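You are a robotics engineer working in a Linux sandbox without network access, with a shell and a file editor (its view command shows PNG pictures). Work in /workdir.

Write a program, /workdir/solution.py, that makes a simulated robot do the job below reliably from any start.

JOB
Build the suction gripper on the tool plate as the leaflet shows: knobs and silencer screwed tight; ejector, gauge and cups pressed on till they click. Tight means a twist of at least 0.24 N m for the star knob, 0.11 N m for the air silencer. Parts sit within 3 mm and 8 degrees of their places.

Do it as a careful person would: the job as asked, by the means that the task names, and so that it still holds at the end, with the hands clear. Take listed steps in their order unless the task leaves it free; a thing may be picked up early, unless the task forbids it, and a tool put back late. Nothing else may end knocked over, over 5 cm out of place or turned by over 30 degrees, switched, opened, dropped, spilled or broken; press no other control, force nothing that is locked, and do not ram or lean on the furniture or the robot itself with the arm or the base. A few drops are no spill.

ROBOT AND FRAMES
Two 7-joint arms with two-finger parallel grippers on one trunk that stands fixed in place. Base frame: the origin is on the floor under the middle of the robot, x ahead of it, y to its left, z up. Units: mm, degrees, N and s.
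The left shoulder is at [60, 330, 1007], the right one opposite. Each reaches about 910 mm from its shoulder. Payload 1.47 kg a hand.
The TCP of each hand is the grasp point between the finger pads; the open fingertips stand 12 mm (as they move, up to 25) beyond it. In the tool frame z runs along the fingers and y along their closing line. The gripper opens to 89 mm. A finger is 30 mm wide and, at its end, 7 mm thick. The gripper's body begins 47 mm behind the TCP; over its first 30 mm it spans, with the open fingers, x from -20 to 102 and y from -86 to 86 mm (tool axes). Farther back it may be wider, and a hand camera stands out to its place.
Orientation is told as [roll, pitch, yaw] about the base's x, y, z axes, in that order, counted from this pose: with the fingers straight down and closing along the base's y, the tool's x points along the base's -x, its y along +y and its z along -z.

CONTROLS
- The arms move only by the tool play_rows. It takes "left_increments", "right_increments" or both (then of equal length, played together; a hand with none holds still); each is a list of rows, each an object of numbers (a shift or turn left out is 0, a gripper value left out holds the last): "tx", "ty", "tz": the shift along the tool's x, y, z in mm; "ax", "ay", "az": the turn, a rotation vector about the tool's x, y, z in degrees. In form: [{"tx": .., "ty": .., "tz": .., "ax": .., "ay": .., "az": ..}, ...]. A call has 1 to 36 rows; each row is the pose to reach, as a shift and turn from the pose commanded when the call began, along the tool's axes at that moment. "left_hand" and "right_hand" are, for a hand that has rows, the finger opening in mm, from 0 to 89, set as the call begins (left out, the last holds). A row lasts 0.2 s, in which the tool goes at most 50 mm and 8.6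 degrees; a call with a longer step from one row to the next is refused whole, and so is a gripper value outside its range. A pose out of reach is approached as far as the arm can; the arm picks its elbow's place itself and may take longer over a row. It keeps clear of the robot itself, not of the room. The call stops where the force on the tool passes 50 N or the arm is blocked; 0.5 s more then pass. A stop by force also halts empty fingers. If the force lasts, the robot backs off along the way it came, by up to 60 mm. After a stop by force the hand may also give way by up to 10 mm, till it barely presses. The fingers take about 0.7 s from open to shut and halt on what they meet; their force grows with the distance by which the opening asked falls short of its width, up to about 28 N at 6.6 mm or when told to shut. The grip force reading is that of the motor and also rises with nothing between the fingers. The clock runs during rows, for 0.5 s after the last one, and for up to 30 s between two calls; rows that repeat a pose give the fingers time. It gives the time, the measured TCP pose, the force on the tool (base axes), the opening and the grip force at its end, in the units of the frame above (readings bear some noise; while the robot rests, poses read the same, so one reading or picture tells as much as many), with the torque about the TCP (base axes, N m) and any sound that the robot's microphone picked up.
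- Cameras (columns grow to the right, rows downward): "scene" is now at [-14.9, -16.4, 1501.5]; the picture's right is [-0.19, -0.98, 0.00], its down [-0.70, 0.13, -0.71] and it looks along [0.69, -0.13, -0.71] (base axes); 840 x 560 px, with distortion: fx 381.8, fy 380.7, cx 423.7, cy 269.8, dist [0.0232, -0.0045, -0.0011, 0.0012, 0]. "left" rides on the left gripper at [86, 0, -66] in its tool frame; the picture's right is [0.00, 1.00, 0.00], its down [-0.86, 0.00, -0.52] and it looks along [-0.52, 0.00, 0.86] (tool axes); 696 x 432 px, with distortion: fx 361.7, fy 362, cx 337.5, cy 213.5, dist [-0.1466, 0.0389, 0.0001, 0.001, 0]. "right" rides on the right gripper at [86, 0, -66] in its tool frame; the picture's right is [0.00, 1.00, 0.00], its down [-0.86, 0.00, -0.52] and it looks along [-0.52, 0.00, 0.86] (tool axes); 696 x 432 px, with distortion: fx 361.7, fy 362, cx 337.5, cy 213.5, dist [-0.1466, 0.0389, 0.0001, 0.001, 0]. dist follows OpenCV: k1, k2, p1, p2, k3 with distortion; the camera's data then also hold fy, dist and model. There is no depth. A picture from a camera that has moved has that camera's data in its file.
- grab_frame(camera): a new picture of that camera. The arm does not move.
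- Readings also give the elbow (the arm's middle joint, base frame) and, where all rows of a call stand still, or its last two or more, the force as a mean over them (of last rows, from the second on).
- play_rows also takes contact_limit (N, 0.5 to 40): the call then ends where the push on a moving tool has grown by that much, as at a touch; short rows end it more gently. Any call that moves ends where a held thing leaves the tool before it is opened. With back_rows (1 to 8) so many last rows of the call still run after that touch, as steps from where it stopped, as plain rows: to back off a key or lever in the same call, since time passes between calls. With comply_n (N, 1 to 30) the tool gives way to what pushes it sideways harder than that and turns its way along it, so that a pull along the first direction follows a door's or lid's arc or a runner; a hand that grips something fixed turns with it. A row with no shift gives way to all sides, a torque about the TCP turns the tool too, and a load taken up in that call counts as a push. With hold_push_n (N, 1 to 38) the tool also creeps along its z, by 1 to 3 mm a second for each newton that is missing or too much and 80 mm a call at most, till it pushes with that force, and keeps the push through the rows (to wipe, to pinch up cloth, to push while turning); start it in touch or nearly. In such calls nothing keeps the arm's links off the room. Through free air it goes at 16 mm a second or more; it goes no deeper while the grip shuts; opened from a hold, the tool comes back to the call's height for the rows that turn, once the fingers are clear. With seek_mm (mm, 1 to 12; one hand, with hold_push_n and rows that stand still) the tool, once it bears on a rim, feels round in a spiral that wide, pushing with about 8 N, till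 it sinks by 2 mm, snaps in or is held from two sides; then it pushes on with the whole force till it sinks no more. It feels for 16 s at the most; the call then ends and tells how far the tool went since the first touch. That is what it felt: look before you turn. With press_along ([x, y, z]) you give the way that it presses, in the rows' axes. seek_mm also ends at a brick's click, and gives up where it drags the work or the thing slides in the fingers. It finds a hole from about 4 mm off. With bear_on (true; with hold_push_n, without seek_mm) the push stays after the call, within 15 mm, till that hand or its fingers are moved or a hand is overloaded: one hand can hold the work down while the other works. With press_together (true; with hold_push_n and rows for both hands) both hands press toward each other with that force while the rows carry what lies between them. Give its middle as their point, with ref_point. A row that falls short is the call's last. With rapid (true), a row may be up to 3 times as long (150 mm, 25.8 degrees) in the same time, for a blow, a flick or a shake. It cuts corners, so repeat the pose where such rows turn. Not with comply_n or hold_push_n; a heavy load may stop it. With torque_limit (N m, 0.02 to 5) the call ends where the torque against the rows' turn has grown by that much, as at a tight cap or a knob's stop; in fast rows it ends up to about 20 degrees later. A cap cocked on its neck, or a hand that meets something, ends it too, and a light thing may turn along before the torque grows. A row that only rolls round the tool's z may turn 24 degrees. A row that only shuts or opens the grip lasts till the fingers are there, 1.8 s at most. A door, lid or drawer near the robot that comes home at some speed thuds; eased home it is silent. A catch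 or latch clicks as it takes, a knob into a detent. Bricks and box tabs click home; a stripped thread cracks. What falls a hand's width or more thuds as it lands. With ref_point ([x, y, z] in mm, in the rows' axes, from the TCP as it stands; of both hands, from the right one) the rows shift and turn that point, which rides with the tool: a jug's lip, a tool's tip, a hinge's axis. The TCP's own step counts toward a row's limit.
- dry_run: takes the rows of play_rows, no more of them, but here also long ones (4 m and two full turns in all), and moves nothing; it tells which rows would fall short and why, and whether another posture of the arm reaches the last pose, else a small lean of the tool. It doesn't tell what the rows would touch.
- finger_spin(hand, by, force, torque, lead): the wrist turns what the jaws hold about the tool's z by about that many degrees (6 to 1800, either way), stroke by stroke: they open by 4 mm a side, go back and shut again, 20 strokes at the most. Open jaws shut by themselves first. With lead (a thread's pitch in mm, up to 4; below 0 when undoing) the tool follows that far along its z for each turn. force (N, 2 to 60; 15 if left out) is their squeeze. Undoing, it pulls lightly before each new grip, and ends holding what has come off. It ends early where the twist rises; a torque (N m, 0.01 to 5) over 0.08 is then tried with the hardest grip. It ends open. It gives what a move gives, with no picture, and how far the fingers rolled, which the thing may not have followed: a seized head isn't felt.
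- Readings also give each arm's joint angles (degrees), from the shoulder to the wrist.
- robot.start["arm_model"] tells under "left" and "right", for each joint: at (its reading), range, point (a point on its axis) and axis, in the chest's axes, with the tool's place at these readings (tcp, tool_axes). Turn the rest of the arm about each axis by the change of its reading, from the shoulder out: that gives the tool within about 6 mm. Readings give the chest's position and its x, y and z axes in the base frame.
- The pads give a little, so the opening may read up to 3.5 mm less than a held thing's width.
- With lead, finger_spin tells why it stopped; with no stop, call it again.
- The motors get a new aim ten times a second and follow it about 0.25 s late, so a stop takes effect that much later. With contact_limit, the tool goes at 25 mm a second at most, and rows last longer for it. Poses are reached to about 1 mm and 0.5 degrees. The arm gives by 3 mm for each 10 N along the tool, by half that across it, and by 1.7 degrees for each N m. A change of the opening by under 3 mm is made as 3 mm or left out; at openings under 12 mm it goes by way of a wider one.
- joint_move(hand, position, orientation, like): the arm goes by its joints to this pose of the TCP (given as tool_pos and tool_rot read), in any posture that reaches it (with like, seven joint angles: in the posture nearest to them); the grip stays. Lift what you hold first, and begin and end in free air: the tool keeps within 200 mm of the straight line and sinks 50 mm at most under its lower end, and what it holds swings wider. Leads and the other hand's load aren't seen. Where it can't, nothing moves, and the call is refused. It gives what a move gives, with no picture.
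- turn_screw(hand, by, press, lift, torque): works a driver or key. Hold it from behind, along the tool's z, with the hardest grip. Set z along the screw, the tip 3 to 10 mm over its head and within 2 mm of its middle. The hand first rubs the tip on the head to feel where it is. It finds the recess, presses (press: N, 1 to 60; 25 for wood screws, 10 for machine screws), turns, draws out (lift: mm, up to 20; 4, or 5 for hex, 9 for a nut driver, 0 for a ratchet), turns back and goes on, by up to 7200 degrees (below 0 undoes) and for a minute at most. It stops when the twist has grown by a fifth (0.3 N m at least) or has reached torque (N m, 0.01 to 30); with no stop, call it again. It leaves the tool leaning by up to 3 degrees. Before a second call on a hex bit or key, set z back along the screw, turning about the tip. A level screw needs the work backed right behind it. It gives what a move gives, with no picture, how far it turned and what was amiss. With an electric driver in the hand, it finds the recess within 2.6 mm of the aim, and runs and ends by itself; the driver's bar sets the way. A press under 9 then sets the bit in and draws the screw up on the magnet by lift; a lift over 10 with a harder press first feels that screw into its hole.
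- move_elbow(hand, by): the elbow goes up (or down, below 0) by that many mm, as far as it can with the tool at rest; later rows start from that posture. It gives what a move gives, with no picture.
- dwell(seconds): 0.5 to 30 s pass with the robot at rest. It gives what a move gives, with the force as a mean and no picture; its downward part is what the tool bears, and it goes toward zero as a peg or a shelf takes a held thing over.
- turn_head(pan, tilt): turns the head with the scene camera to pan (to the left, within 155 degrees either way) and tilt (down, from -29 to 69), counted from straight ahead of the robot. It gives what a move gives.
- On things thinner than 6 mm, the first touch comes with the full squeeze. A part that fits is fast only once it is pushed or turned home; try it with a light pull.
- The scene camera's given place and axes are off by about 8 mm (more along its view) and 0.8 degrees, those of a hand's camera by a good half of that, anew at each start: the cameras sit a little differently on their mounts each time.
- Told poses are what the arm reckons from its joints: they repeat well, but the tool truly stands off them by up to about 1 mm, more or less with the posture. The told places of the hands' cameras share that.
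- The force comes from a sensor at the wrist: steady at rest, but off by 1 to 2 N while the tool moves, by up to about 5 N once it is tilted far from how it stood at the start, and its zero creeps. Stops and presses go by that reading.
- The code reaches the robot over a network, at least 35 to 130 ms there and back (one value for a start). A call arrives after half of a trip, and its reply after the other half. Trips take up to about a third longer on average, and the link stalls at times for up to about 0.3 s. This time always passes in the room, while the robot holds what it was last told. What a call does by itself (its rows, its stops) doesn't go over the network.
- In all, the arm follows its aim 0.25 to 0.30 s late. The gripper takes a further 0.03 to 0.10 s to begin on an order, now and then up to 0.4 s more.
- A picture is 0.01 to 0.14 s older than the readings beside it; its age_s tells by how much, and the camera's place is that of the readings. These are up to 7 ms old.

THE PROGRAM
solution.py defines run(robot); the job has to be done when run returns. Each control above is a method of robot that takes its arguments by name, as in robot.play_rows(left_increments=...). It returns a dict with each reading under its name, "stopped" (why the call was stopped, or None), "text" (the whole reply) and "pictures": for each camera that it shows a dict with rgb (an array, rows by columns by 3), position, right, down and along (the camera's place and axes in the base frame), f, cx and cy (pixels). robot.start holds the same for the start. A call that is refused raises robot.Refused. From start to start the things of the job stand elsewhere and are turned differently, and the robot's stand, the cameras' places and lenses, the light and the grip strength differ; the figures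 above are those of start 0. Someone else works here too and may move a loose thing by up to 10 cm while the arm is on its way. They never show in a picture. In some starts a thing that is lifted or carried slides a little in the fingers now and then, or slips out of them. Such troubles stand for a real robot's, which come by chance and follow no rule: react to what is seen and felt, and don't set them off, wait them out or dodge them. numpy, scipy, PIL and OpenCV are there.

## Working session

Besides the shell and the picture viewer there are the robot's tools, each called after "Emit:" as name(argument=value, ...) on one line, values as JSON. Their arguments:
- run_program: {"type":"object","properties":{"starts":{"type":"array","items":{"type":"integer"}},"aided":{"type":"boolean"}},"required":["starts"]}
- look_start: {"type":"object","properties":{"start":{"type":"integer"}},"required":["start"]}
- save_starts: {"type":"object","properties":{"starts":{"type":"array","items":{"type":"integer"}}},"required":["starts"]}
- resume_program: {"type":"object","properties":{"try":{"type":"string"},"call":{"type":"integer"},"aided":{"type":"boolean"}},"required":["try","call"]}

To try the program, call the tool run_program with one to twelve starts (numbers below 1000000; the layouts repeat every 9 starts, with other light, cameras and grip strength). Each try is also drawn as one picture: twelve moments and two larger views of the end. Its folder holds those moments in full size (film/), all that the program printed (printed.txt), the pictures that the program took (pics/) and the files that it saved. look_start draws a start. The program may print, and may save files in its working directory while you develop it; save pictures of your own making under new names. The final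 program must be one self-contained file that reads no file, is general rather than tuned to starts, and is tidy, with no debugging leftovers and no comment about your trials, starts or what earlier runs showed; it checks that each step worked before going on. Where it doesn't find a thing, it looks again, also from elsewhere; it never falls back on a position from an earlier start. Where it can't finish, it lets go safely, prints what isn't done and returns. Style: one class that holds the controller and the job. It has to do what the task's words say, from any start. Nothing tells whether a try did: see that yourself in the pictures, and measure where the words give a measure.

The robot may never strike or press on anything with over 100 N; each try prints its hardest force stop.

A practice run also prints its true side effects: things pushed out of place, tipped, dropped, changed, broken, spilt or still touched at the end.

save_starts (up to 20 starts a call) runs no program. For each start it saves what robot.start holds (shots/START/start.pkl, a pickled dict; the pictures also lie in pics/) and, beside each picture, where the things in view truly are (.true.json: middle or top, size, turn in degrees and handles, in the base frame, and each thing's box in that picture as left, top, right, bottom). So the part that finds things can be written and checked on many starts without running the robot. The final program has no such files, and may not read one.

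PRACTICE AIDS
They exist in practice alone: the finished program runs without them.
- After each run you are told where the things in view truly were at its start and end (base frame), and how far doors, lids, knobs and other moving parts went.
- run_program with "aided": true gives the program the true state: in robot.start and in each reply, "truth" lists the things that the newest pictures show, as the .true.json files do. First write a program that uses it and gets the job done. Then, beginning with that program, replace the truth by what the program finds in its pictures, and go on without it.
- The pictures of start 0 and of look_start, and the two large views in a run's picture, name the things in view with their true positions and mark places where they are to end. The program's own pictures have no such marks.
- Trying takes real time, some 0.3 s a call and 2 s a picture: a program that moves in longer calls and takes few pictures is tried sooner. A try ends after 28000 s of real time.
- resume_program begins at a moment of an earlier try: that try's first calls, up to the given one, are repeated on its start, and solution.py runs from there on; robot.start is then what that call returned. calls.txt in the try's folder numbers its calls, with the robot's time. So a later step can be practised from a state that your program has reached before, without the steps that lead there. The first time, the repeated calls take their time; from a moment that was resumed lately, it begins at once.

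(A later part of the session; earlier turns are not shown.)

View /workdir/pics/m.png

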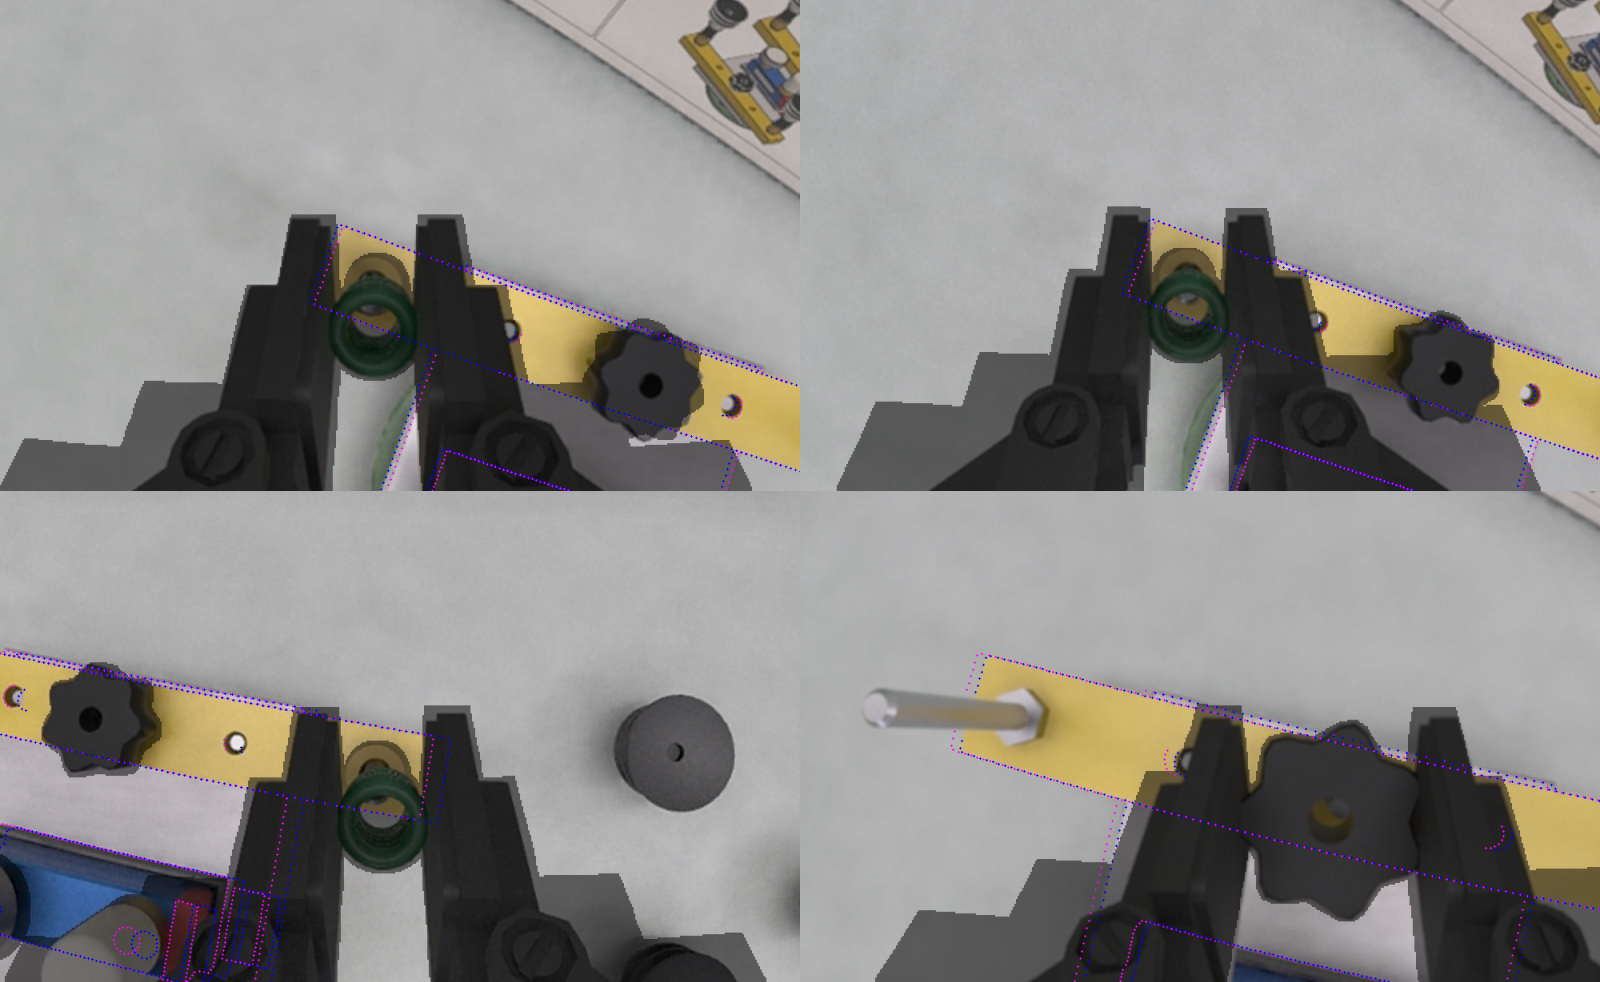

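```bash
cd /workdir; wc -l src/*; cat src/a_head.py src/b_motion.py
```

```text
  307 src/a_head.py
  297 src/b_motion.py
  361 src/c_vision.py
  269 src/d_plan.py
  126 src/e_find.py
  188 src/f_carry.py
  262 src/g_join.py
    4 src/z_run.py
 1814 total
"""Builds the suction gripper on the tool plate, step by step as its leaflet shows.

Both hands work leaning outward with their cameras on top: that gives the reach for the far
side of the plate, and the cameras then look almost straight down.  Things are found by colour
and measured by fitting the edges of a small solid model to the picture.
Units are mm, degrees, N and N m.  A pose is a pair (position, rotation matrix).
"""
import re
from collections import Counter
from contextlib import suppress
from itertools import product
from types import SimpleNamespace

import cv2
import numpy as np
from scipy.ndimage import gaussian_filter, gaussian_filter1d, map_coordinates
from scipy.spatial import ConvexHull
from scipy.spatial.transform import Rotation

UP = np.array([0.0, 0.0, 1.0])


def turn(vector):
    return Rotation.from_rotvec(vector, degrees=True).as_matrix()


def turn_between(first, second):
    """Rotation vector that takes one orientation to another, in base axes."""
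    return Rotation.from_matrix(second @ first.T).as_rotvec(degrees=True)


def lean(heading, tilt):
    """Tool orientation with the fingers tilted from straight down toward a heading."""
    return turn(heading * UP) @ turn([0, -tilt, 0]) @ np.diag([1.0, -1.0, -1.0])


def upright(position, yaw=0.0):
    return np.array(position, float), turn(yaw * UP)


def chain(first, second):
    return first[0] + first[1] @ second[0], first[1] @ second[1]


def inverse(pose):
    return -pose[1].T @ pose[0], pose[1].T


def shifted(pose, shift):
    return pose[0] + shift, pose[1]


def placed(pose, points):
    return np.asarray(points, float) @ pose[1].T + pose[0]


def about(pose, point, angle):
    """A pose turned about the vertical through a point."""
    rotation = turn(angle * UP)
    return point + rotation @ (pose[0] - point), rotation @ pose[1]


def at_height(pose, height):
    return np.r_[pose[0][:2], height], pose[1]


def apart(first, second):
    """The level distance between two poses."""
    return float(np.linalg.norm(first[0][:2] - second[0][:2]))


def bearing(vector):
    return float(np.degrees(np.arctan2(vector[1], vector[0])))


def yaw_of(pose):
    return bearing(pose[1][:, 0])


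def heading_of(tool):
    return bearing(tool[1][:, 1]) + 90


def tilt_of(pose):
    return float(np.degrees(np.arccos(np.clip(pose[1][2, 2], -1, 1))))


def standing(pose):
    return tilt_of(pose) < 15


def plumb(pose):
    return abs(pose[1][2, 2]) > 0.95


def wrap(angle, period=360.0):
    return (angle + period / 2) % period - period / 2


def box(xs, ys, zs):
    return np.array([(x, y, z) for x in xs for y in ys for z in zs], float)


def rings(*profile, x=0.0, y=0.0):
    """Points on level circles, each given as (radius, height)."""
    angle = np.radians(np.arange(0, 360, 7.5))
    return np.vstack([np.c_[x + r * np.cos(angle), y + r * np.sin(angle), np.full(48, float(z))]
                      for r, z in profile])


def lobe(index):
    """One of the seven lobes of the star knob."""
    angle = np.linspace(-1, 1, 9) * np.pi / 7
    radius = 17 + 1.85 * np.cos(7 * angle) + 0.15 * np.cos(14 * angle)
    angle = angle + index * 2 * np.pi / 7
    rim = np.vstack([np.c_[radius * np.cos(angle), radius * np.sin(angle)], [[0, 0]]])
    return np.vstack([np.c_[rim, np.full(10, z)] for z in (10, 19.5)])


def skeleton(pieces):
    """Points about 3 mm apart along all edges of some convex pieces."""
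    points = []
    for piece in pieces:
        corners = piece[ConvexHull(piece, qhull_options="QJ").simplices]
        for first, second in zip(corners.reshape(-1, 3), np.roll(corners, 1, axis=1).reshape(-1, 3)):
            points.append(np.linspace(first, second, 2 + int(np.linalg.norm(second - first) / 3)))
    points = np.vstack(points)
    return points[np.unique(np.floor(points / 4), axis=0, return_index=True)[1]]


def fingertip(gap):
    """How far the fingertips stand beyond the TCP; they swing on 55 mm links."""
    return 24.3 - 55 + np.sqrt(55 ** 2 - (gap / 2 - 9) ** 2)


# The parts' dimensions, from the middle of their undersides.
PLATE_HEIGHT, FRAME_HEIGHT = 45.0, 7.0
STUD_X, STUD_TOP, PIN_Y, PIN_TOP = 70.0, 26.0, 45.0, 12.0
ARM_TOP, ROD_X, NUT_TOP, ROD_TOP = 16.0, 97.0, 21.0, 75.0
EJECTOR_TOP, GAUGE_X, SILENCER_X = 26.0, -29.0, 25.0

# A model lists convex pieces: (points, paint, role).  The outline of a "body" or a "floor" shows
# where no other body covers it, a "mark" is a patch on a top face and a "sole" one on an underside,
# and a "screen" hides them all.
MODELS = {
    "plate": [(box((-86.8, 86.8), (-65, 65), (0,)), "light", "floor"),
              (box((-17.4, 17.4), (-48.3, 48.3), (0, FRAME_HEIGHT)), "dark", "body"),
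              (box((-14, 14), (-63.1, -51), (0,)), "red", "floor")]
    + [(rings((4, 0), (4, top), x=x, y=y), None, "screen") for x in (-STUD_X, STUD_X)
       for y, top in ((-PIN_Y, PIN_TOP), (0, STUD_TOP), (PIN_Y, PIN_TOP))],
    "ejector": [(box((-44, 44), (-13.5, 13.5), (0.5, EJECTOR_TOP - 0.3)), "vivid", "body"),
                (box((37, 45), (-14, 14), (8, EJECTOR_TOP)), "red", "body"),
                (box((37, 45), (-14, 14), (EJECTOR_TOP,)), "red", "mark")]
    + [(rings(*profile, x=x), "yellow", role) for x, r, top in ((GAUGE_X, 3.4, 38), (SILENCER_X, 4.5, 34))
       for profile, role in (([(r, EJECTOR_TOP), (r, top)], "body"), ([(r, top)], "mark"))],
    "arm": [(box((-115, 115), (-15, 15), (0, ARM_TOP)), "yellow", "body")]
    + [(rings((r, ARM_TOP), x=x), "dark", "mark") for x, r in ((-PIN_Y, 4.2), (0, 4.5), (PIN_Y, 4.2))]
    + [(rings(*profile, x=x), None, "screen") for x in (-ROD_X, ROD_X)
       for profile in (((9, ARM_TOP), (9, NUT_TOP)), ((4, NUT_TOP), (4, ROD_TOP)))],
    "knob": [(lobe(index), "black", "body") for index in range(7)]
    + [(rings((8.7, 0), (8.7, 8)), "black", "body"), (rings((13, 19.5), (13, 22)), None, "body"),
       (rings((4.2, 22)), "pit", "mark")],
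    "silencer": [(rings((11.8, 39)), "light", "mark"), (rings((12.3, 0), (12.3, 38.5)), None, "body")],
    "gauge": [(rings((16.8, 26)), "light", "mark"), (rings((17.7, 10), (17.7, 25.5)), None, "body"),
              (rings((9.5, 0), (9.5, 10)), None, "body")],
    "bush": [(rings((9.5, 0), (9.5, 16)), "yellow", "body"), (rings((5.1, 16)), "pit", "mark")],
    "spring": [(rings((8, 1.5), (8, 24.5)), "green", "body")],
    "cup": [(rings((23.85, 39.5), (22, 29), (21, 20)), "black", "body"),
            (rings((11, 0), (11, 15)), None, "body")],
}

# How the parts look when they have fallen over.
FALLEN_MODELS = {
    "ejector": MODELS["ejector"],
    "arm": MODELS["arm"][:1] + [(points, "odd", "body") for points, _, _ in MODELS["arm"][4:]],
    "knob": MODELS["knob"] + [(rings((5.2, 0)), "pit", "sole")],
    "silencer": [(rings((12.4, 0), (12.4, 10)), "yellow", "body"), (rings((12, 10), (12, 39)), "odd", "body"),
                 (rings((12.4, 0)), "yellow", "sole"), (rings((6, 0)), "pit", "sole")],
    "gauge": [(rings((9.9, 0), (9.9, 12)), "yellow", "body"), (rings((17.9, 12), (17.9, 25)), "odd", "body"),
              (rings((9.9, 0)), "yellow", "sole"), (rings((4.6, 0)), "pit", "sole"),
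              (rings((16.8, 26)), "light", "mark")],
    "bush": MODELS["bush"] + [(rings((5.1, 0)), "pit", "sole")],
    "spring": [(rings((7.3, 0.5), (7.3, 25.5)), "green", "body")],
    "cup": [(rings(*profile), "black", "body") for profile in (
        ((24, 39.5), (16, 33)), ((16, 33), (22, 28), (16, 23)), ((16, 23), (21, 19), (15, 14.5)))]
    + [(rings((11, 0), (11, 14.5)), None, "body"), (rings((11, 0)), "bright", "sole")],
}

SOLIDS = {name: [points for points, _, role in model if role in ("body", "screen")] for name, model in MODELS.items()}
SOLIDS["plate"] += [box((-87, 87), (-65, 65), (-12, 0)), rings((62, -PLATE_HEIGHT), (62, -12))]
SKELETONS = {name: skeleton(pieces) for name, pieces in SOLIDS.items()}

# For each kind of part: its colour seen from above; its width between
# the pads, its height, the height of the fingers' lowest corner on it and the hand's tilts to choose
# from; and the height of its underside over the plate where it lands on a rim,
# where it first stops when it has found its way, and where it is home.
PARTS = {row[0]: SimpleNamespace(**dict(zip(
    ("name", "paint", "width", "height", "low", "tilts", "rim", "entry", "seat"), row)),
    round=row[0] not in ("ejector", "arm")) for row in (
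    ("ejector", "blue", 28, 26, 12.5, (40,), FRAME_HEIGHT, 2.0, 0.0),
    ("arm", "yellow", 30, 16, 2.5, (25,), STUD_TOP, 0.0, 0.0),
    ("knob", "black", 35, 22, 4.0, (35, 40), STUD_TOP, 23.7, ARM_TOP),
    ("silencer", "light", 24.5, 40, 12.0, (35, 45, 55), 34.0, 31.0, EJECTOR_TOP),
    ("gauge", "light", 35, 26, 6.0, (35, 45, 55), 38.0, 35.4, EJECTOR_TOP),
    ("bush", "yellow", 19, 16, 2.0, (40, 35, 45, 25), ROD_TOP, NUT_TOP, NUT_TOP),
    ("spring", "green", 17, 26, 4.0, (40, 35, 45, 25), ROD_TOP, 37.0, 37.0),
    ("cup", "black", 45, 40, 14.0, (40, 35, 45, 25), ROD_TOP, 73.3, 63.0))}

# For each kind of part when it has fallen: the colour to look for, the rolls about its x at which
# it comes to rest, and the stems by which it is turned upright (their x, span in z and thickness).
FALLS = {row[0]: SimpleNamespace(**dict(zip(("paint", "rolls", "stems", "span", "width"), row[1:]))) for row in (
    ("ejector", "blue", (90, -90), (GAUGE_X,), (27, 38), 8),
    ("arm", "yellow", (90, -90), (-ROD_X, ROD_X), (28, 58), 8),
    ("knob", "black", (46, 90, 180), (0,), (9, 21), 35),
    ("silencer", "yellow", (90, 180), (0,), (5, 35), 24.5),
    ("gauge", "yellow", (50, 90, 180), (0,), (11, 25), 35),
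    ("bush", "yellow", (90,), (0,), (1, 15), 19),
    ("spring", "green", (90,), (0,), (2, 24), 17),
    ("cup", "black", (62, 87, 180), (0,), (18, 40), 45))}

# For each thread: the strokes that it takes, the twist that ends a quick stroke, and the step
# and the twist with which it is then made tight.
THREADS = {"knob": SimpleNamespace(strokes=27, snug=0.2, step=6.0, firm=0.34),
           "silencer": SimpleNamespace(strokes=13, snug=0.15, step=3.0, firm=0.2)}
STROKE = 3 * 180 / 7    # leaves the star knob's lobes square to the fingers for the next stroke

# The leaflet's steps: each part with its pose on the plate.
STEPS = [(name, upright([x, y, PARTS[name].seat], yaw)) for name, x, y, yaw in (
    [("ejector", 0, 0, -90)]
    + [(name, x, 0, -90) for name in ("arm", "knob") for x in (STUD_X, -STUD_X)]
    + [("silencer", 0, -SILENCER_X, 0), ("gauge", 0, -GAUGE_X, -135)]
    + [(name, x, y, 0) for name in ("bush", "spring", "cup") for x in (STUD_X, -STUD_X) for y in (ROD_X, -ROD_X)])]

# Offsets at which a part is tried when it lands on a rim.
SEARCH = [np.zeros(3)] + [turn(360 * k / count * UP) @ [radius, 0, 0]
                          for radius, count in ((1.6, 5), (3.0, 9)) for k in range(count)]

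# Where the bench is looked over from: ahead, outward and up from the plate, inward heading and tilt.
NEAR_LOOKOUTS = [(ahead, 280, 200, 0, 33) for ahead in (50, -60, -170)]
FAR_LOOKOUTS = ([(ahead, outward, 200, 0, 33) for ahead, outward in ((-40, 60), (80, 180), (-170, 90), (-170, 450),
                                                                     (20, 450))]
                + [(-20, 200, 90, 70, 55), (-200, 40, 90, 0, 55), (60, 190, 110, 45, 55)])

# The spots on the bench, in the plate's frame, to which a part may be moved to make room round it.
SPOTS = box(range(-170, 31, 20), np.r_[-470:-129:20, 130:471:20], (-PLATE_HEIGHT,))
BENCH_ASIDE = 635.0       # what lies farther aside from the plate is not on this bench
LEAFLET_AHEAD = 125.0     # nothing is carried past the plate farther ahead than this, where the leaflet stands
SQUASH = {"cup": 10.0}    # how far a soft part gives in the grip

# How well a pixel matches a paint, from a picture in which the bench is (1, 1, 1),
# and the score above which it belongs to a patch of that paint.
PAINTS = {
    "light": (lambda r, g, b, grey: grey - 1 + (r + b) / 2 - g, 0.16),
    "dark": (lambda r, g, b, grey: 1 - grey, 0.42),
    "black": (lambda r, g, b, grey: 1 - grey - 3 * np.maximum(np.maximum(g, b) - r - 0.06, 0), 0.42),
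    "pit": (lambda r, g, b, grey: -0.6 * np.log(grey + 0.05), None),
    "bright": (lambda r, g, b, grey: grey, None),
    "odd": (lambda r, g, b, grey: np.abs(grey - 1) + np.abs(r - g) + np.abs(b - g), 0.42),
    "yellow": (lambda r, g, b, grey: (np.minimum(r, 1.25 * g) - b) / (grey + 0.3), 0.22),
    "green": (lambda r, g, b, grey: np.minimum(g - r, 2 * (g - b)) / (grey + 0.3), 0.17),
    "blue": (lambda r, g, b, grey: (b - r) / (grey + 0.3), 0.3),
    "red": (lambda r, g, b, grey: (r - g) / (grey + 0.3), 0.3),
    "vivid": (lambda r, g, b, grey: np.abs(b - r) / (grey + 0.3), None),
}

HIDDEN = 0.45    # what a pixel that can't be seen counts for in a mask of one paint

SHOULDER = {"left": np.array([60.0, 330.0, 1007.0]), "right": np.array([60.0, -330.0, 1007.0])}
WRIST_BACK, WRIST_OFFSET = 247.0, 76.0
EASY_REACH, FULL_REACH = 620.0, 640.0    # from the shoulder to the wrist
JOINT_EASE = np.array([120, np.inf, 120, np.inf, 110, 30, 150])    # the angle at which a joint adds 1 to the strain
EASY, STRAINED = 2.0, 5.0
PLAY, ROOM = 9.0, 10.0    # the fingers' extra opening round a part; the clearance worth having
MARGIN = 12.0             # how far the hand and its load keep from things on their way
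SAG = 10.0                # and how far the load may have slid down unnoticed
SIDE = {"left": 1, "right": -1}
NOMINAL_MOUNT = (np.array([86.0, 0.0, -66.0]), turn(90 * UP) @ turn([-31.12, 0, 0]))
ROW_KEYS = ("tx", "ty", "tz", "ax", "ay", "az")


def middle_of(name, pose):
    return placed(pose, [0, 0, PARTS[name].height / 2])


def bottom_of(name, pose):
    """The height of a part's lowest point."""
    return pose[0][2] if standing(pose) else min(placed(pose, points)[:, 2].min() for points in SOLIDS[name])


def resting(name, rotation, anchor, point, level):
    """The pose of a part that rests on a level with its own point anchor over a point."""
    pose = np.r_[point[:2] - (rotation @ anchor)[:2], 0], rotation
    return shifted(pose, (level - bottom_of(name, pose)) * UP)


def cloud(things):
    """Points on some things, given as (name, pose)."""
    return np.vstack([placed(pose, SKELETONS[name]) for name, pose in things])


def hand_boxes(gap):
    """One finger and the hand's body, as boxes (lowest corner, highest corner) in the tool frame."""
    tip, sections = fingertip(gap), ((15, 7, 0, 18), (15, 12, 18, 38), (17, 22, 38, 48), (18, 34, 48, 72))
    finger = [((-wide, gap / 2, tip - back), (wide, gap / 2 + thick, tip - front))
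              for wide, thick, front, back in sections]
    body = [((-20, -gap / 2 - 42, -77), (102, gap / 2 + 42, -47)), ((-45, -60, -260), (105, 60, -77))]
    return np.array(finger + body)


class Thing:
    """A part that lies about."""
< truncated lines 322-332 >


class Impasse(Exception):
    """The job can't go on."""


class GripperBuilder:
    """Controls both arms and does the job."""

    def __init__(self, robot):
        self.robot = robot
        self.state = robot.start
        self.aim = {hand: self.tool(hand) for hand in SIDE}
        self.arms = {hand: SimpleNamespace(**{key: np.array(value) for key, value in arm.items()})
                     for hand, arm in robot.start["arm_model"].items()}
        self.mount = {hand: NOMINAL_MOUNT for hand in SIDE}
        self.plates = {}                # the plate's pose as each hand's camera measures it
        self.hand = "right"             # the hand at work
        self.load = None                # the part that it holds
        self.loose = []                 # the parts seen lying about
        self.fitted = []                # (name, pose on the plate) of the parts put on
        self.done = 0                   # the number of steps finished
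        self.clue = None                # where a part was last let go of, lost or missed
        self.tumbled = set()            # the kinds of part of which one may have fallen over
        self.written_off = Counter()    # the parts that a full search has not found
        self.misses = []                # (name, pose) of the parts that weren't there, or couldn't be got at
        self.balked = []                # the tool poses at which taking a part has failed
        self.bare = np.zeros(len(SPOTS), bool)    # the spots where bare bench has been seen
        self.sounds = []                # what has been heard of push fits since a part was brought
        self.strokes = 0                # the strokes with which that part has been screwed

    @property
    def plate(self):
        return self.plates[self.hand]

    @property
    def bench(self):
        return self.plate[0][2] - PLATE_HEIGHT

    @property
    def clicked(self):
        return bool(self.sounds) and self.sounds[-1] != "pop"

    def assembly(self, steps=None):
        """The plate and the parts put on so far, or in some steps, as (name, pose in the base frame)."""
        return [("plate", self.plate)] + [(name, chain(self.plate, pose)) for name, pose in steps or self.fitted]

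    def stock(self, but=None):
        """The loose parts, save one, as (name, pose)."""
        return [(thing.name, thing.pose) for thing in self.loose if thing is not but]

    # ---------------------------------------------------------------- moving

    def tool(self, hand=None):
        hand = hand or self.hand
        angles = Rotation.from_euler("xyz", self.state[hand + "_tool_rot"], degrees=True)
        return np.array(self.state[hand + "_tool_pos"], float), angles.as_matrix() @ np.diag([-1.0, 1.0, -1.0])

    def gap(self, hand=None):
        return float(self.state[(hand or self.hand) + "_finger_gap"])

    def force(self):
        return np.array(self.state[self.hand + "_ft_force"], float)

    def twist(self, point):
        """The torque on the tool about the vertical through a point."""
        return self.state[self.hand + "_wrist_torque"][2] + np.cross(self.tool()[0] - point, self.force())[2] / 1000

    @property
    def here(self):
        return self.aim[self.hand]

    @staticmethod
    def line(start, end, step=35.0, swing=7.0):
        """Poses from start to end, no more than step mm and swing degrees apart."""
        shift, rotation = end[0] - start[0], turn_between(start[1], end[1])
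        count = int(np.ceil(max(np.linalg.norm(shift) / step, np.linalg.norm(rotation) / swing, 1)))
        return [(start[0] + shift * k / count, turn(rotation * k / count) @ start[1]) for k in range(1, count + 1)]

    def through(self, start, poses, step=35.0, rest=0):
        """Poses from a start through some others in straight lines, with rest repeats of each of those."""
        return [each for first, second in zip([start, *poses], poses)
                for each in self.line(first, second, step) + [second] * rest]

    def rows(self, hand, path):
        steps = [chain(inverse(self.aim[hand]), pose) for pose in path]
        return [dict(zip(ROW_KEYS, np.r_[shift, turn_between(np.eye(3), rotation)].tolist()))
                for shift, rotation in steps]

    def call(self, control, **order):
        try:
            return getattr(self.robot, control)(**order)
        except self.robot.Refused as refusal:
            raise Trouble(f"a move was refused ({refusal})") from refusal

    def play(self, paths, gap=None, **options):
        """Plays a list of tool poses for each hand in paths; returns why it stopped, or None."""
        count = max(len(path) for path in paths.values())
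        paths = {hand: path + path[-1:] * (count - len(path)) for hand, path in paths.items()}
        if gap is not None:
            options.update({hand + "_hand": float(gap) for hand in paths})
        for first in range(0, count, 36):
            rows = {hand + "_increments": self.rows(hand, path[first:first + 36]) for hand, path in paths.items()}
            self.state = self.call("play_rows", **rows, **options)
            for heard in re.findall("heard:.*", self.state["text"]):
                self.sounds += re.findall("snap|click|pop", heard)
            stopped, short = self.state["stopped"], "hand out of reach" in self.state["text"]
            for hand, path in paths.items():
                start, end, tool = self.aim[hand], path[first:first + 36][-1], self.tool(hand)
                way = end[0] - start[0]
                if stopped and "row's line" in stopped and np.allclose(start[1], end[1], atol=1e-3):
                    self.aim[hand] = shifted(start, way * (way @ (tool[0] - start[0])) / max(way @ way, 1e-9))
                else:
                    self.aim[hand] = tool if stopped or short else end
            if stopped and "left the tool" in stopped:
                raise self.slipped()
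            if short:
                raise OutOfReach("a pose is out of reach")
            if stopped:
                return stopped
        return None

    def slipped(self):
        """Takes note that the load has been lost; returns the trouble to raise."""
        self.tumbled |= {self.load.name} if self.load else set()
        self.load, self.clue = None, self.tool()[0]
        return Trouble("a part slipped out of the fingers")

    def go(self, *poses, gap=None, step=35.0, rest=1):
        """Goes through poses in straight lines, staying rest rows at each; nothing should stop it."""
        stopped = self.play({self.hand: self.through(self.here, poses, step, rest)}, gap)
        if stopped:
            raise Trouble("a move was " + stopped.split(";")[0])

    def feel(self, shift, limit=4.0, step=3.0):
        """Moves straight by a shift, or until it touches something; tells whether it did."""
        return bool(self.play({self.hand: self.line(self.here, shifted(self.here, shift), step)},
                              contact_limit=limit))

    def set_gap(self, gap):
        self.play({self.hand: [self.here] * 2}, gap)

    def settle(self, pose):
        """Goes to a pose in free air and works off what error is left."""
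        self.go(pose, step=15)
        if np.linalg.norm(self.tool()[0] - pose[0]) > 2.5:
            self.aim[self.hand] = self.tool()
            self.go(pose)
        for _ in range(3):
            error, twist = pose[0] - self.tool()[0], turn_between(self.tool()[1], pose[1])
            if np.linalg.norm(error) < 0.35 and np.linalg.norm(twist) < 0.35:
                break
            if np.linalg.norm(error) > 4:
                raise Trouble("the hand is held off its pose")
            self.go((self.here[0] + 0.8 * error, turn(0.8 * twist) @ self.here[1]))

    # ---------------------------------------------------------------- travelling

    def kinematics(self, angles):
        """The tool's pose at some joint angles, and how it moves with each joint (m and rad for a rad)."""
        arm, pose, joints = self.arms[self.hand], upright(self.state["chest position"]), []
        for point, axis, rotation in zip(arm.point, arm.axis, turn(arm.axis * (angles - arm.at)[:, None])):
            joints.append((placed(pose, point), pose[1] @ axis))
            pose = chain(pose, (point - rotation @ point, rotation))
        tool, (points, axes) = chain(pose, (arm.tcp, arm.tool_axes.T)), np.swapaxes(joints, 0, 1)
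        return tool, np.c_[np.cross(axes, tool[0] - points) / 1000, axes].T

    def postures(self, path):
        """The joint angles with which the arm would follow some poses, up to where it would fall short."""
        angles = np.array(self.state[self.hand + "_joint angles"], float)
        tool, slopes = self.kinematics(angles)
        for pose in path:
            for _ in range(12):
                error = np.r_[(pose[0] - tool[0]) / 1000, np.radians(turn_between(tool[1], pose[1]))]
                if np.linalg.norm(error) < 0.002:
                    break
                step = np.degrees(slopes.T @ np.linalg.solve(slopes @ slopes.T + 1e-4 * np.eye(6), error))
                angles = np.clip(angles + step / max(np.abs(step).max() / 17, 1), *self.arms[self.hand].range.T)
                tool, slopes = self.kinematics(angles)
            else:
                return
            yield angles

    def strain(self, route, sequel):
        """How far a route and the moves after it would wind up the arm, and how fast its joints would turn."""
        path = self.through(route[-1], sequel)
        postures = np.array(list(self.postures(route + path)))
        if len(postures) < len(route + path):
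            return np.inf
        wound = postures[len(route) - 1:] / JOINT_EASE
        wound[:, 5] = np.minimum(wound[:, 5], 0)
        haste = max(np.abs(np.diff(postures, axis=0)).max() - 25, 0) / 20
        return (wound ** 2).sum(axis=1).max() + haste ** 2 + len(route) / 100

    def detours(self, pose):
        """The ways to turn the hand on the spot; each leads past the straight wrist on another side."""
        outward = bearing(pose[0] - SHOULDER[self.hand])
        turns = [[], [(heading_of(pose), 10)]]
        turns += [[(outward + aside, 48), (outward + aside, 10)] for aside in (50, -50, 0)]
        detours = [[(pose[0], lean(heading, tilt)) for heading, tilt in each] for each in turns]
        return [detour for detour in detours if all(self.reaches(self.hand, each) for each in detour)]

    def route(self, poses, gap, points):
        """Steps by way of some poses to over the last one, as high as some points on the way ask for."""
        step = 20.0 if self.load else 35.0
        stops = self.through(at_height(self.here, 0), [at_height(pose, 0) for pose in [self.here] + poses], step)
        for index, stop in enumerate(stops[1:-1] if self.load else [], 1):
            front = placed(chain(stop, self.load.grip), SKELETONS[self.load.name])[:, 0].max()
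            stops[index] = shifted(stop, (min(self.plate[0][0] + LEAFLET_AHEAD - front, 0), 0, 0))
        heights = np.array([self.headroom(stop, gap, points) for stop in stops])
        heights[0], heights[-1] = max(heights[0], self.here[0][2]), max(heights[-1], poses[-1][0][2])
        rows = np.arange(len(stops))
        heights = (heights - step * np.abs(rows - rows[:, None])).max(axis=1)
        heights = np.minimum(np.maximum.accumulate(heights), np.maximum.accumulate(heights[::-1])[::-1])
        return [at_height(stop, height) for stop, height in zip(stops, heights)]

    def feasible(self, path):
        """Whether the arm can follow some poses from its present posture."""
        rows = self.rows(self.hand, path[::-1][::1 + len(path) // 37][::-1])
        return "fall short" not in self.call("dry_run", **{self.hand + "_increments": rows})["text"]

    def easiest_route(self, goal, gap, sequel):
        """The route to over a pose that strains the arm least, or little enough, as (strain, route)."""
        points, options = cloud(self.assembly() + self.stock()), []
        ways = [first + last[::-1] for first, last in product(self.detours(self.here), self.detours(goal))]
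        for way in sorted(ways, key=len):
            route = self.route(way + [goal], gap, points)
            strain = self.strain(route, sequel)
            if strain >= EASY:
                options.append((strain, route))
            elif self.feasible(route + sequel):
                return strain, route
        options = sorted(options, key=lambda option: option[0])[:5]
        return next((option for option in options if self.feasible(option[1] + sequel)), (np.inf, None))

    def travel(self, goal, gap=None, land=True, sequel=()):
        """Goes to a pose, or as near over it as is safe, so that the arm can go on through some more poses."""
        wish = goal, max(self.gap(), gap or 0), [goal] * land + list(sequel)
        strain, route = self.easiest_route(*wish)
        if strain > STRAINED and not self.load:
            self.unwind()
            strain, route = self.easiest_route(*wish)
        if route is None:
            raise OutOfReach("no route was found")
        if (gap or 0) > self.gap() + 3 and route[0][0][2] > self.here[0][2] + 5:
            self.go(route[0])
        self.go(route[0], *route, route[-1], *[goal if land else route[-1]] * 2, gap=gap,
                step=30 if self.load else 50, rest=0)

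    def unwind(self):
        """Draws the empty hand up and back into free air, and from there to rest."""
        position, high = self.here[0], self.bench + 260
        square = about(self.here, position, bearing(position - SHOULDER[self.hand]) - heading_of(self.here))
        for pose in (shifted(self.here, 50 * UP), at_height(square, max(position[2] + 50, high - 80)),
                     (np.r_[min(position[0], 600), position[1], high], square[1])):
            with suppress(OutOfReach):
                self.go(pose, step=25)
        if self.here[0][2] < high - 80:
            raise OutOfReach("the arm can't get clear")
        self.swing_to_rest()

    def swing_to_rest(self):
        """Goes to rest by the arm's joints, which end near the middles of their ranges."""
        position, rotation = self.rest_pose(self.hand)
        angles = Rotation.from_matrix(rotation @ np.diag([-1.0, 1.0, -1.0])).as_euler("xyz", degrees=True)
        self.state = self.call("joint_move", hand=self.hand, position=position.tolist(), orientation=angles.tolist(),
                               like=[0, 0, 0, 125, 0, 25, 0])
        self.aim[self.hand] = self.tool()

    @staticmethod
    def rest_pose(hand):
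        return np.array([560.0, 350.0 * SIDE[hand], 1010.0]), lean(0, 31)

    def park(self):
        if self.hand in self.plates and np.linalg.norm(self.here[0] - self.rest_pose(self.hand)[0]) > 5:
            self.travel(self.rest_pose(self.hand))

    def use(self, hand):
        """Puts a hand to work, with the other one out of its way."""
        if hand != self.hand:
            self.park()
            self.hand = hand
```

```bash
cd /workdir; cat src/e_find.py
```

```text
    # ---------------------------------------------------------------- finding

    def find_plate(self):
        """Looks for the tool plate, then views it from several sides; returns those sightings and their misfit."""
        side = SIDE[self.hand]
        for x, y in ((650, 110), (650, -40), (520, 110), (650, 260), (760, 160), (520, -40)):
            self.go((np.array([x, y * side, 990.0]), lean(-20 * side, 31)), rest=2)
            view = self.look()
            first = self.spot_plate(view)
            if first is None:
                continue
            sightings = [(view, first)]
            for offset, heading, tilt in (((-70, 0, 95), 0, 35), ((-10, 20, 115), -80, 45), ((-90, 0, 115), -25, 15),
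                                          ((-40, 0, 115), -25, 50), ((-40, 50, 140), -40, 35)):
                pose = first.pose[0] + np.multiply(offset, (1, side, 1)), lean(heading * side, tilt)
                if len(sightings) < 5 and self.reaches(self.hand, pose):
                    self.go(pose, rest=2)
                    view = self.look()
                    fit = self.spot_plate(view)
                    sightings += [(view, fit)] * bool(fit)
            misfit = self.calibrate(sightings) if len(sightings) >= 3 else np.inf
            if misfit < 1:
                return sightings, misfit
        raise Impasse("the tool plate was not found")

    def notice(self, view):
        """Brings the list of loose parts, and the map of the bare bench, up to date with a picture."""
        unclear = []
        for thing in list(self.loose):
            middle = middle_of(thing.name, thing.pose)
            if self.in_frame(view, middle):
                blind = self.blind(view, self.assembly() + self.stock(but=thing), bottom_of(thing.name, thing.pose))
                fit, sight = self.fit_loose(view, thing.name, thing.pose, blind), self.camera(view)[0] - middle
                if self.convincing(thing.name, fit):
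                    thing.pose = fit.pose
                elif fit.seen >= 15 and np.linalg.norm(sight[:2]) < 0.85 * sight[2]:
                    self.forget(thing)
                    unclear += [thing] * int(fit.support > 0.45)
        for level, names in ((self.bench, set(PARTS)), (self.plate[0][2], self.tumbled)):
            found = self.spot(view, sorted(names & set(self.missing())), level, self.assembly() + self.stock())
            self.loose += [Thing(name, pose) for name, pose in found]
        self.loose += [thing for thing in unclear if self.missing()[thing.name]
                       and all(apart(thing.pose, pose) > 30 for name, pose in self.stock() if name == thing.name)]
        shades = [self.paint_at(view, "bright", placed(self.plate, SPOTS + aside)) for aside in rings((25, 0))[::6]]
        self.bare |= np.abs(np.array(shades) - 1).max(axis=0) < 0.12

    def forget(self, thing):
        self.loose.remove(thing)
        self.clue = middle_of(thing.name, thing.pose)

    def doubted(self, thing):
        """Whether a part is seen just where one like it has been tried for in vain."""
        return any(name == thing.name and apart(pose, thing.pose) < 20 and standing(pose) == standing(thing.pose)
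                   for name, pose in self.misses)

    def missing(self):
        """How many parts of each kind are neither put on, nor held, nor seen lying about beyond doubt."""
        known = [thing.name for thing in self.loose if not self.doubted(thing)] + [name for name, _ in self.fitted]
        return Counter(name for name, _ in STEPS) - Counter(known + ([self.load.name] if self.load else []))

    def view_of(self, point, distance):
        """A picture of a point from as straight above as the hand can reach."""
        position, axes = self.mount[self.hand]
        for tilt in (33, 45, 57):
            rotation = lean(bearing(point - SHOULDER[self.hand]), tilt)
            tool = point - rotation @ (position + distance * axes[:, 2]), rotation
            if self.reaches(self.hand, tool):
                break
        self.travel(tool, gap=89, land=False)
        return self.look()

    def survey(self, lookout):
        ahead, outward, up, inward, tilt = lookout
        pose = self.plate[0] + (ahead, outward * SIDE[self.hand], up), lean(-inward * SIDE[self.hand], tilt)
        if self.reaches(self.hand, pose):
            with suppress(OutOfReach):
                self.travel(pose, gap=89, land=False)
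                self.notice(self.look())

    def look_for_missing(self):
        """Looks where a part that is unaccounted for has last been."""
        if self.missing() - self.written_off and self.clue is not None:
            clue = np.r_[self.clue[:2], self.bench]
            self.use(self.hand_for(clue))
            self.notice(self.view_of(clue, 290))

    def take_stock(self):
        """Searches the bench till all parts are accounted for, or there is nowhere left to look from."""
        self.look_for_missing()
        for lookouts in (NEAR_LOOKOUTS, FAR_LOOKOUTS):
            for hand in sorted(SIDE, key=self.hand.__ne__):
                for lookout in lookouts:
                    if not self.missing() - self.written_off:
                        return
                    self.tumbled |= set(self.missing())
                    self.use(hand)
                    self.survey(lookout)
        self.written_off = self.missing()

    def measure(self, view, place):
        """Where a place on the plate truly is, as a picture shows the plate, ejector and arms round it."""
        model = [(placed(chain(inverse(place), pose), points), paint, role) for name, pose in self.assembly()
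                 if name == "plate" or not PARTS[name].round for points, paint, role in MODELS[name]]
        others = [(name, pose) for name, pose in self.assembly()[1:] if PARTS[name].round] + self.stock()
        if self.load:
            others.append((self.load.name, chain(view.tool, self.load.grip)))
        fit = self.fit(view, model, place, (1.5, 1.5, 1, 0, 0, 0.5), self.blind(view, others, self.plate[0][2]), 3)
        trusted = fit.seen >= 40 and fit.support > 0.6 and apart(fit.pose, place) < 2.5
        return at_height(fit.pose, place[0][2]) if trusted else place

    def locate_arm(self):
        """The pose on the plate of the arm put on last: exactly that of a set of pins if it is seated there."""
        view = self.view_of(placed(self.plate, self.fitted[-1][1][0] * (1, 1, 0) - (60, 0, 0)), 270)
        blind = self.blind(view, self.assembly()[1:-1], self.plate[0][2] + EJECTOR_TOP)
        seats = [spot for name, spot in STEPS[len(self.fitted) - 1:] if name == "arm"]
        model = MODELS["arm"] + [(box((-115, 115), (-15,), (0, ARM_TOP)), None, "screen")]    # hides the shaded side
        fit = max((self.fit(view, model, chain(self.plate, shifted(seat, (0, aside, rise))), (3, 3, 6, 0, 3, 3), blind)
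                   for seat, aside, rise in product(seats, (0, PIN_Y, -PIN_Y), (0, 12, 24))), key=self.evidence)
        if fit.support < 0.6:
            self.fitted.pop()
            raise Trouble("the arm is not on its pins")
        pose = chain(inverse(self.plate), fit.pose)
        pose = next((seat for seat in seats if apart(seat, pose) < 3 and pose[0][2] < 4 and tilt_of(pose) < 3), pose)
        self.fitted[-1] = ("arm", pose)
        return pose
```

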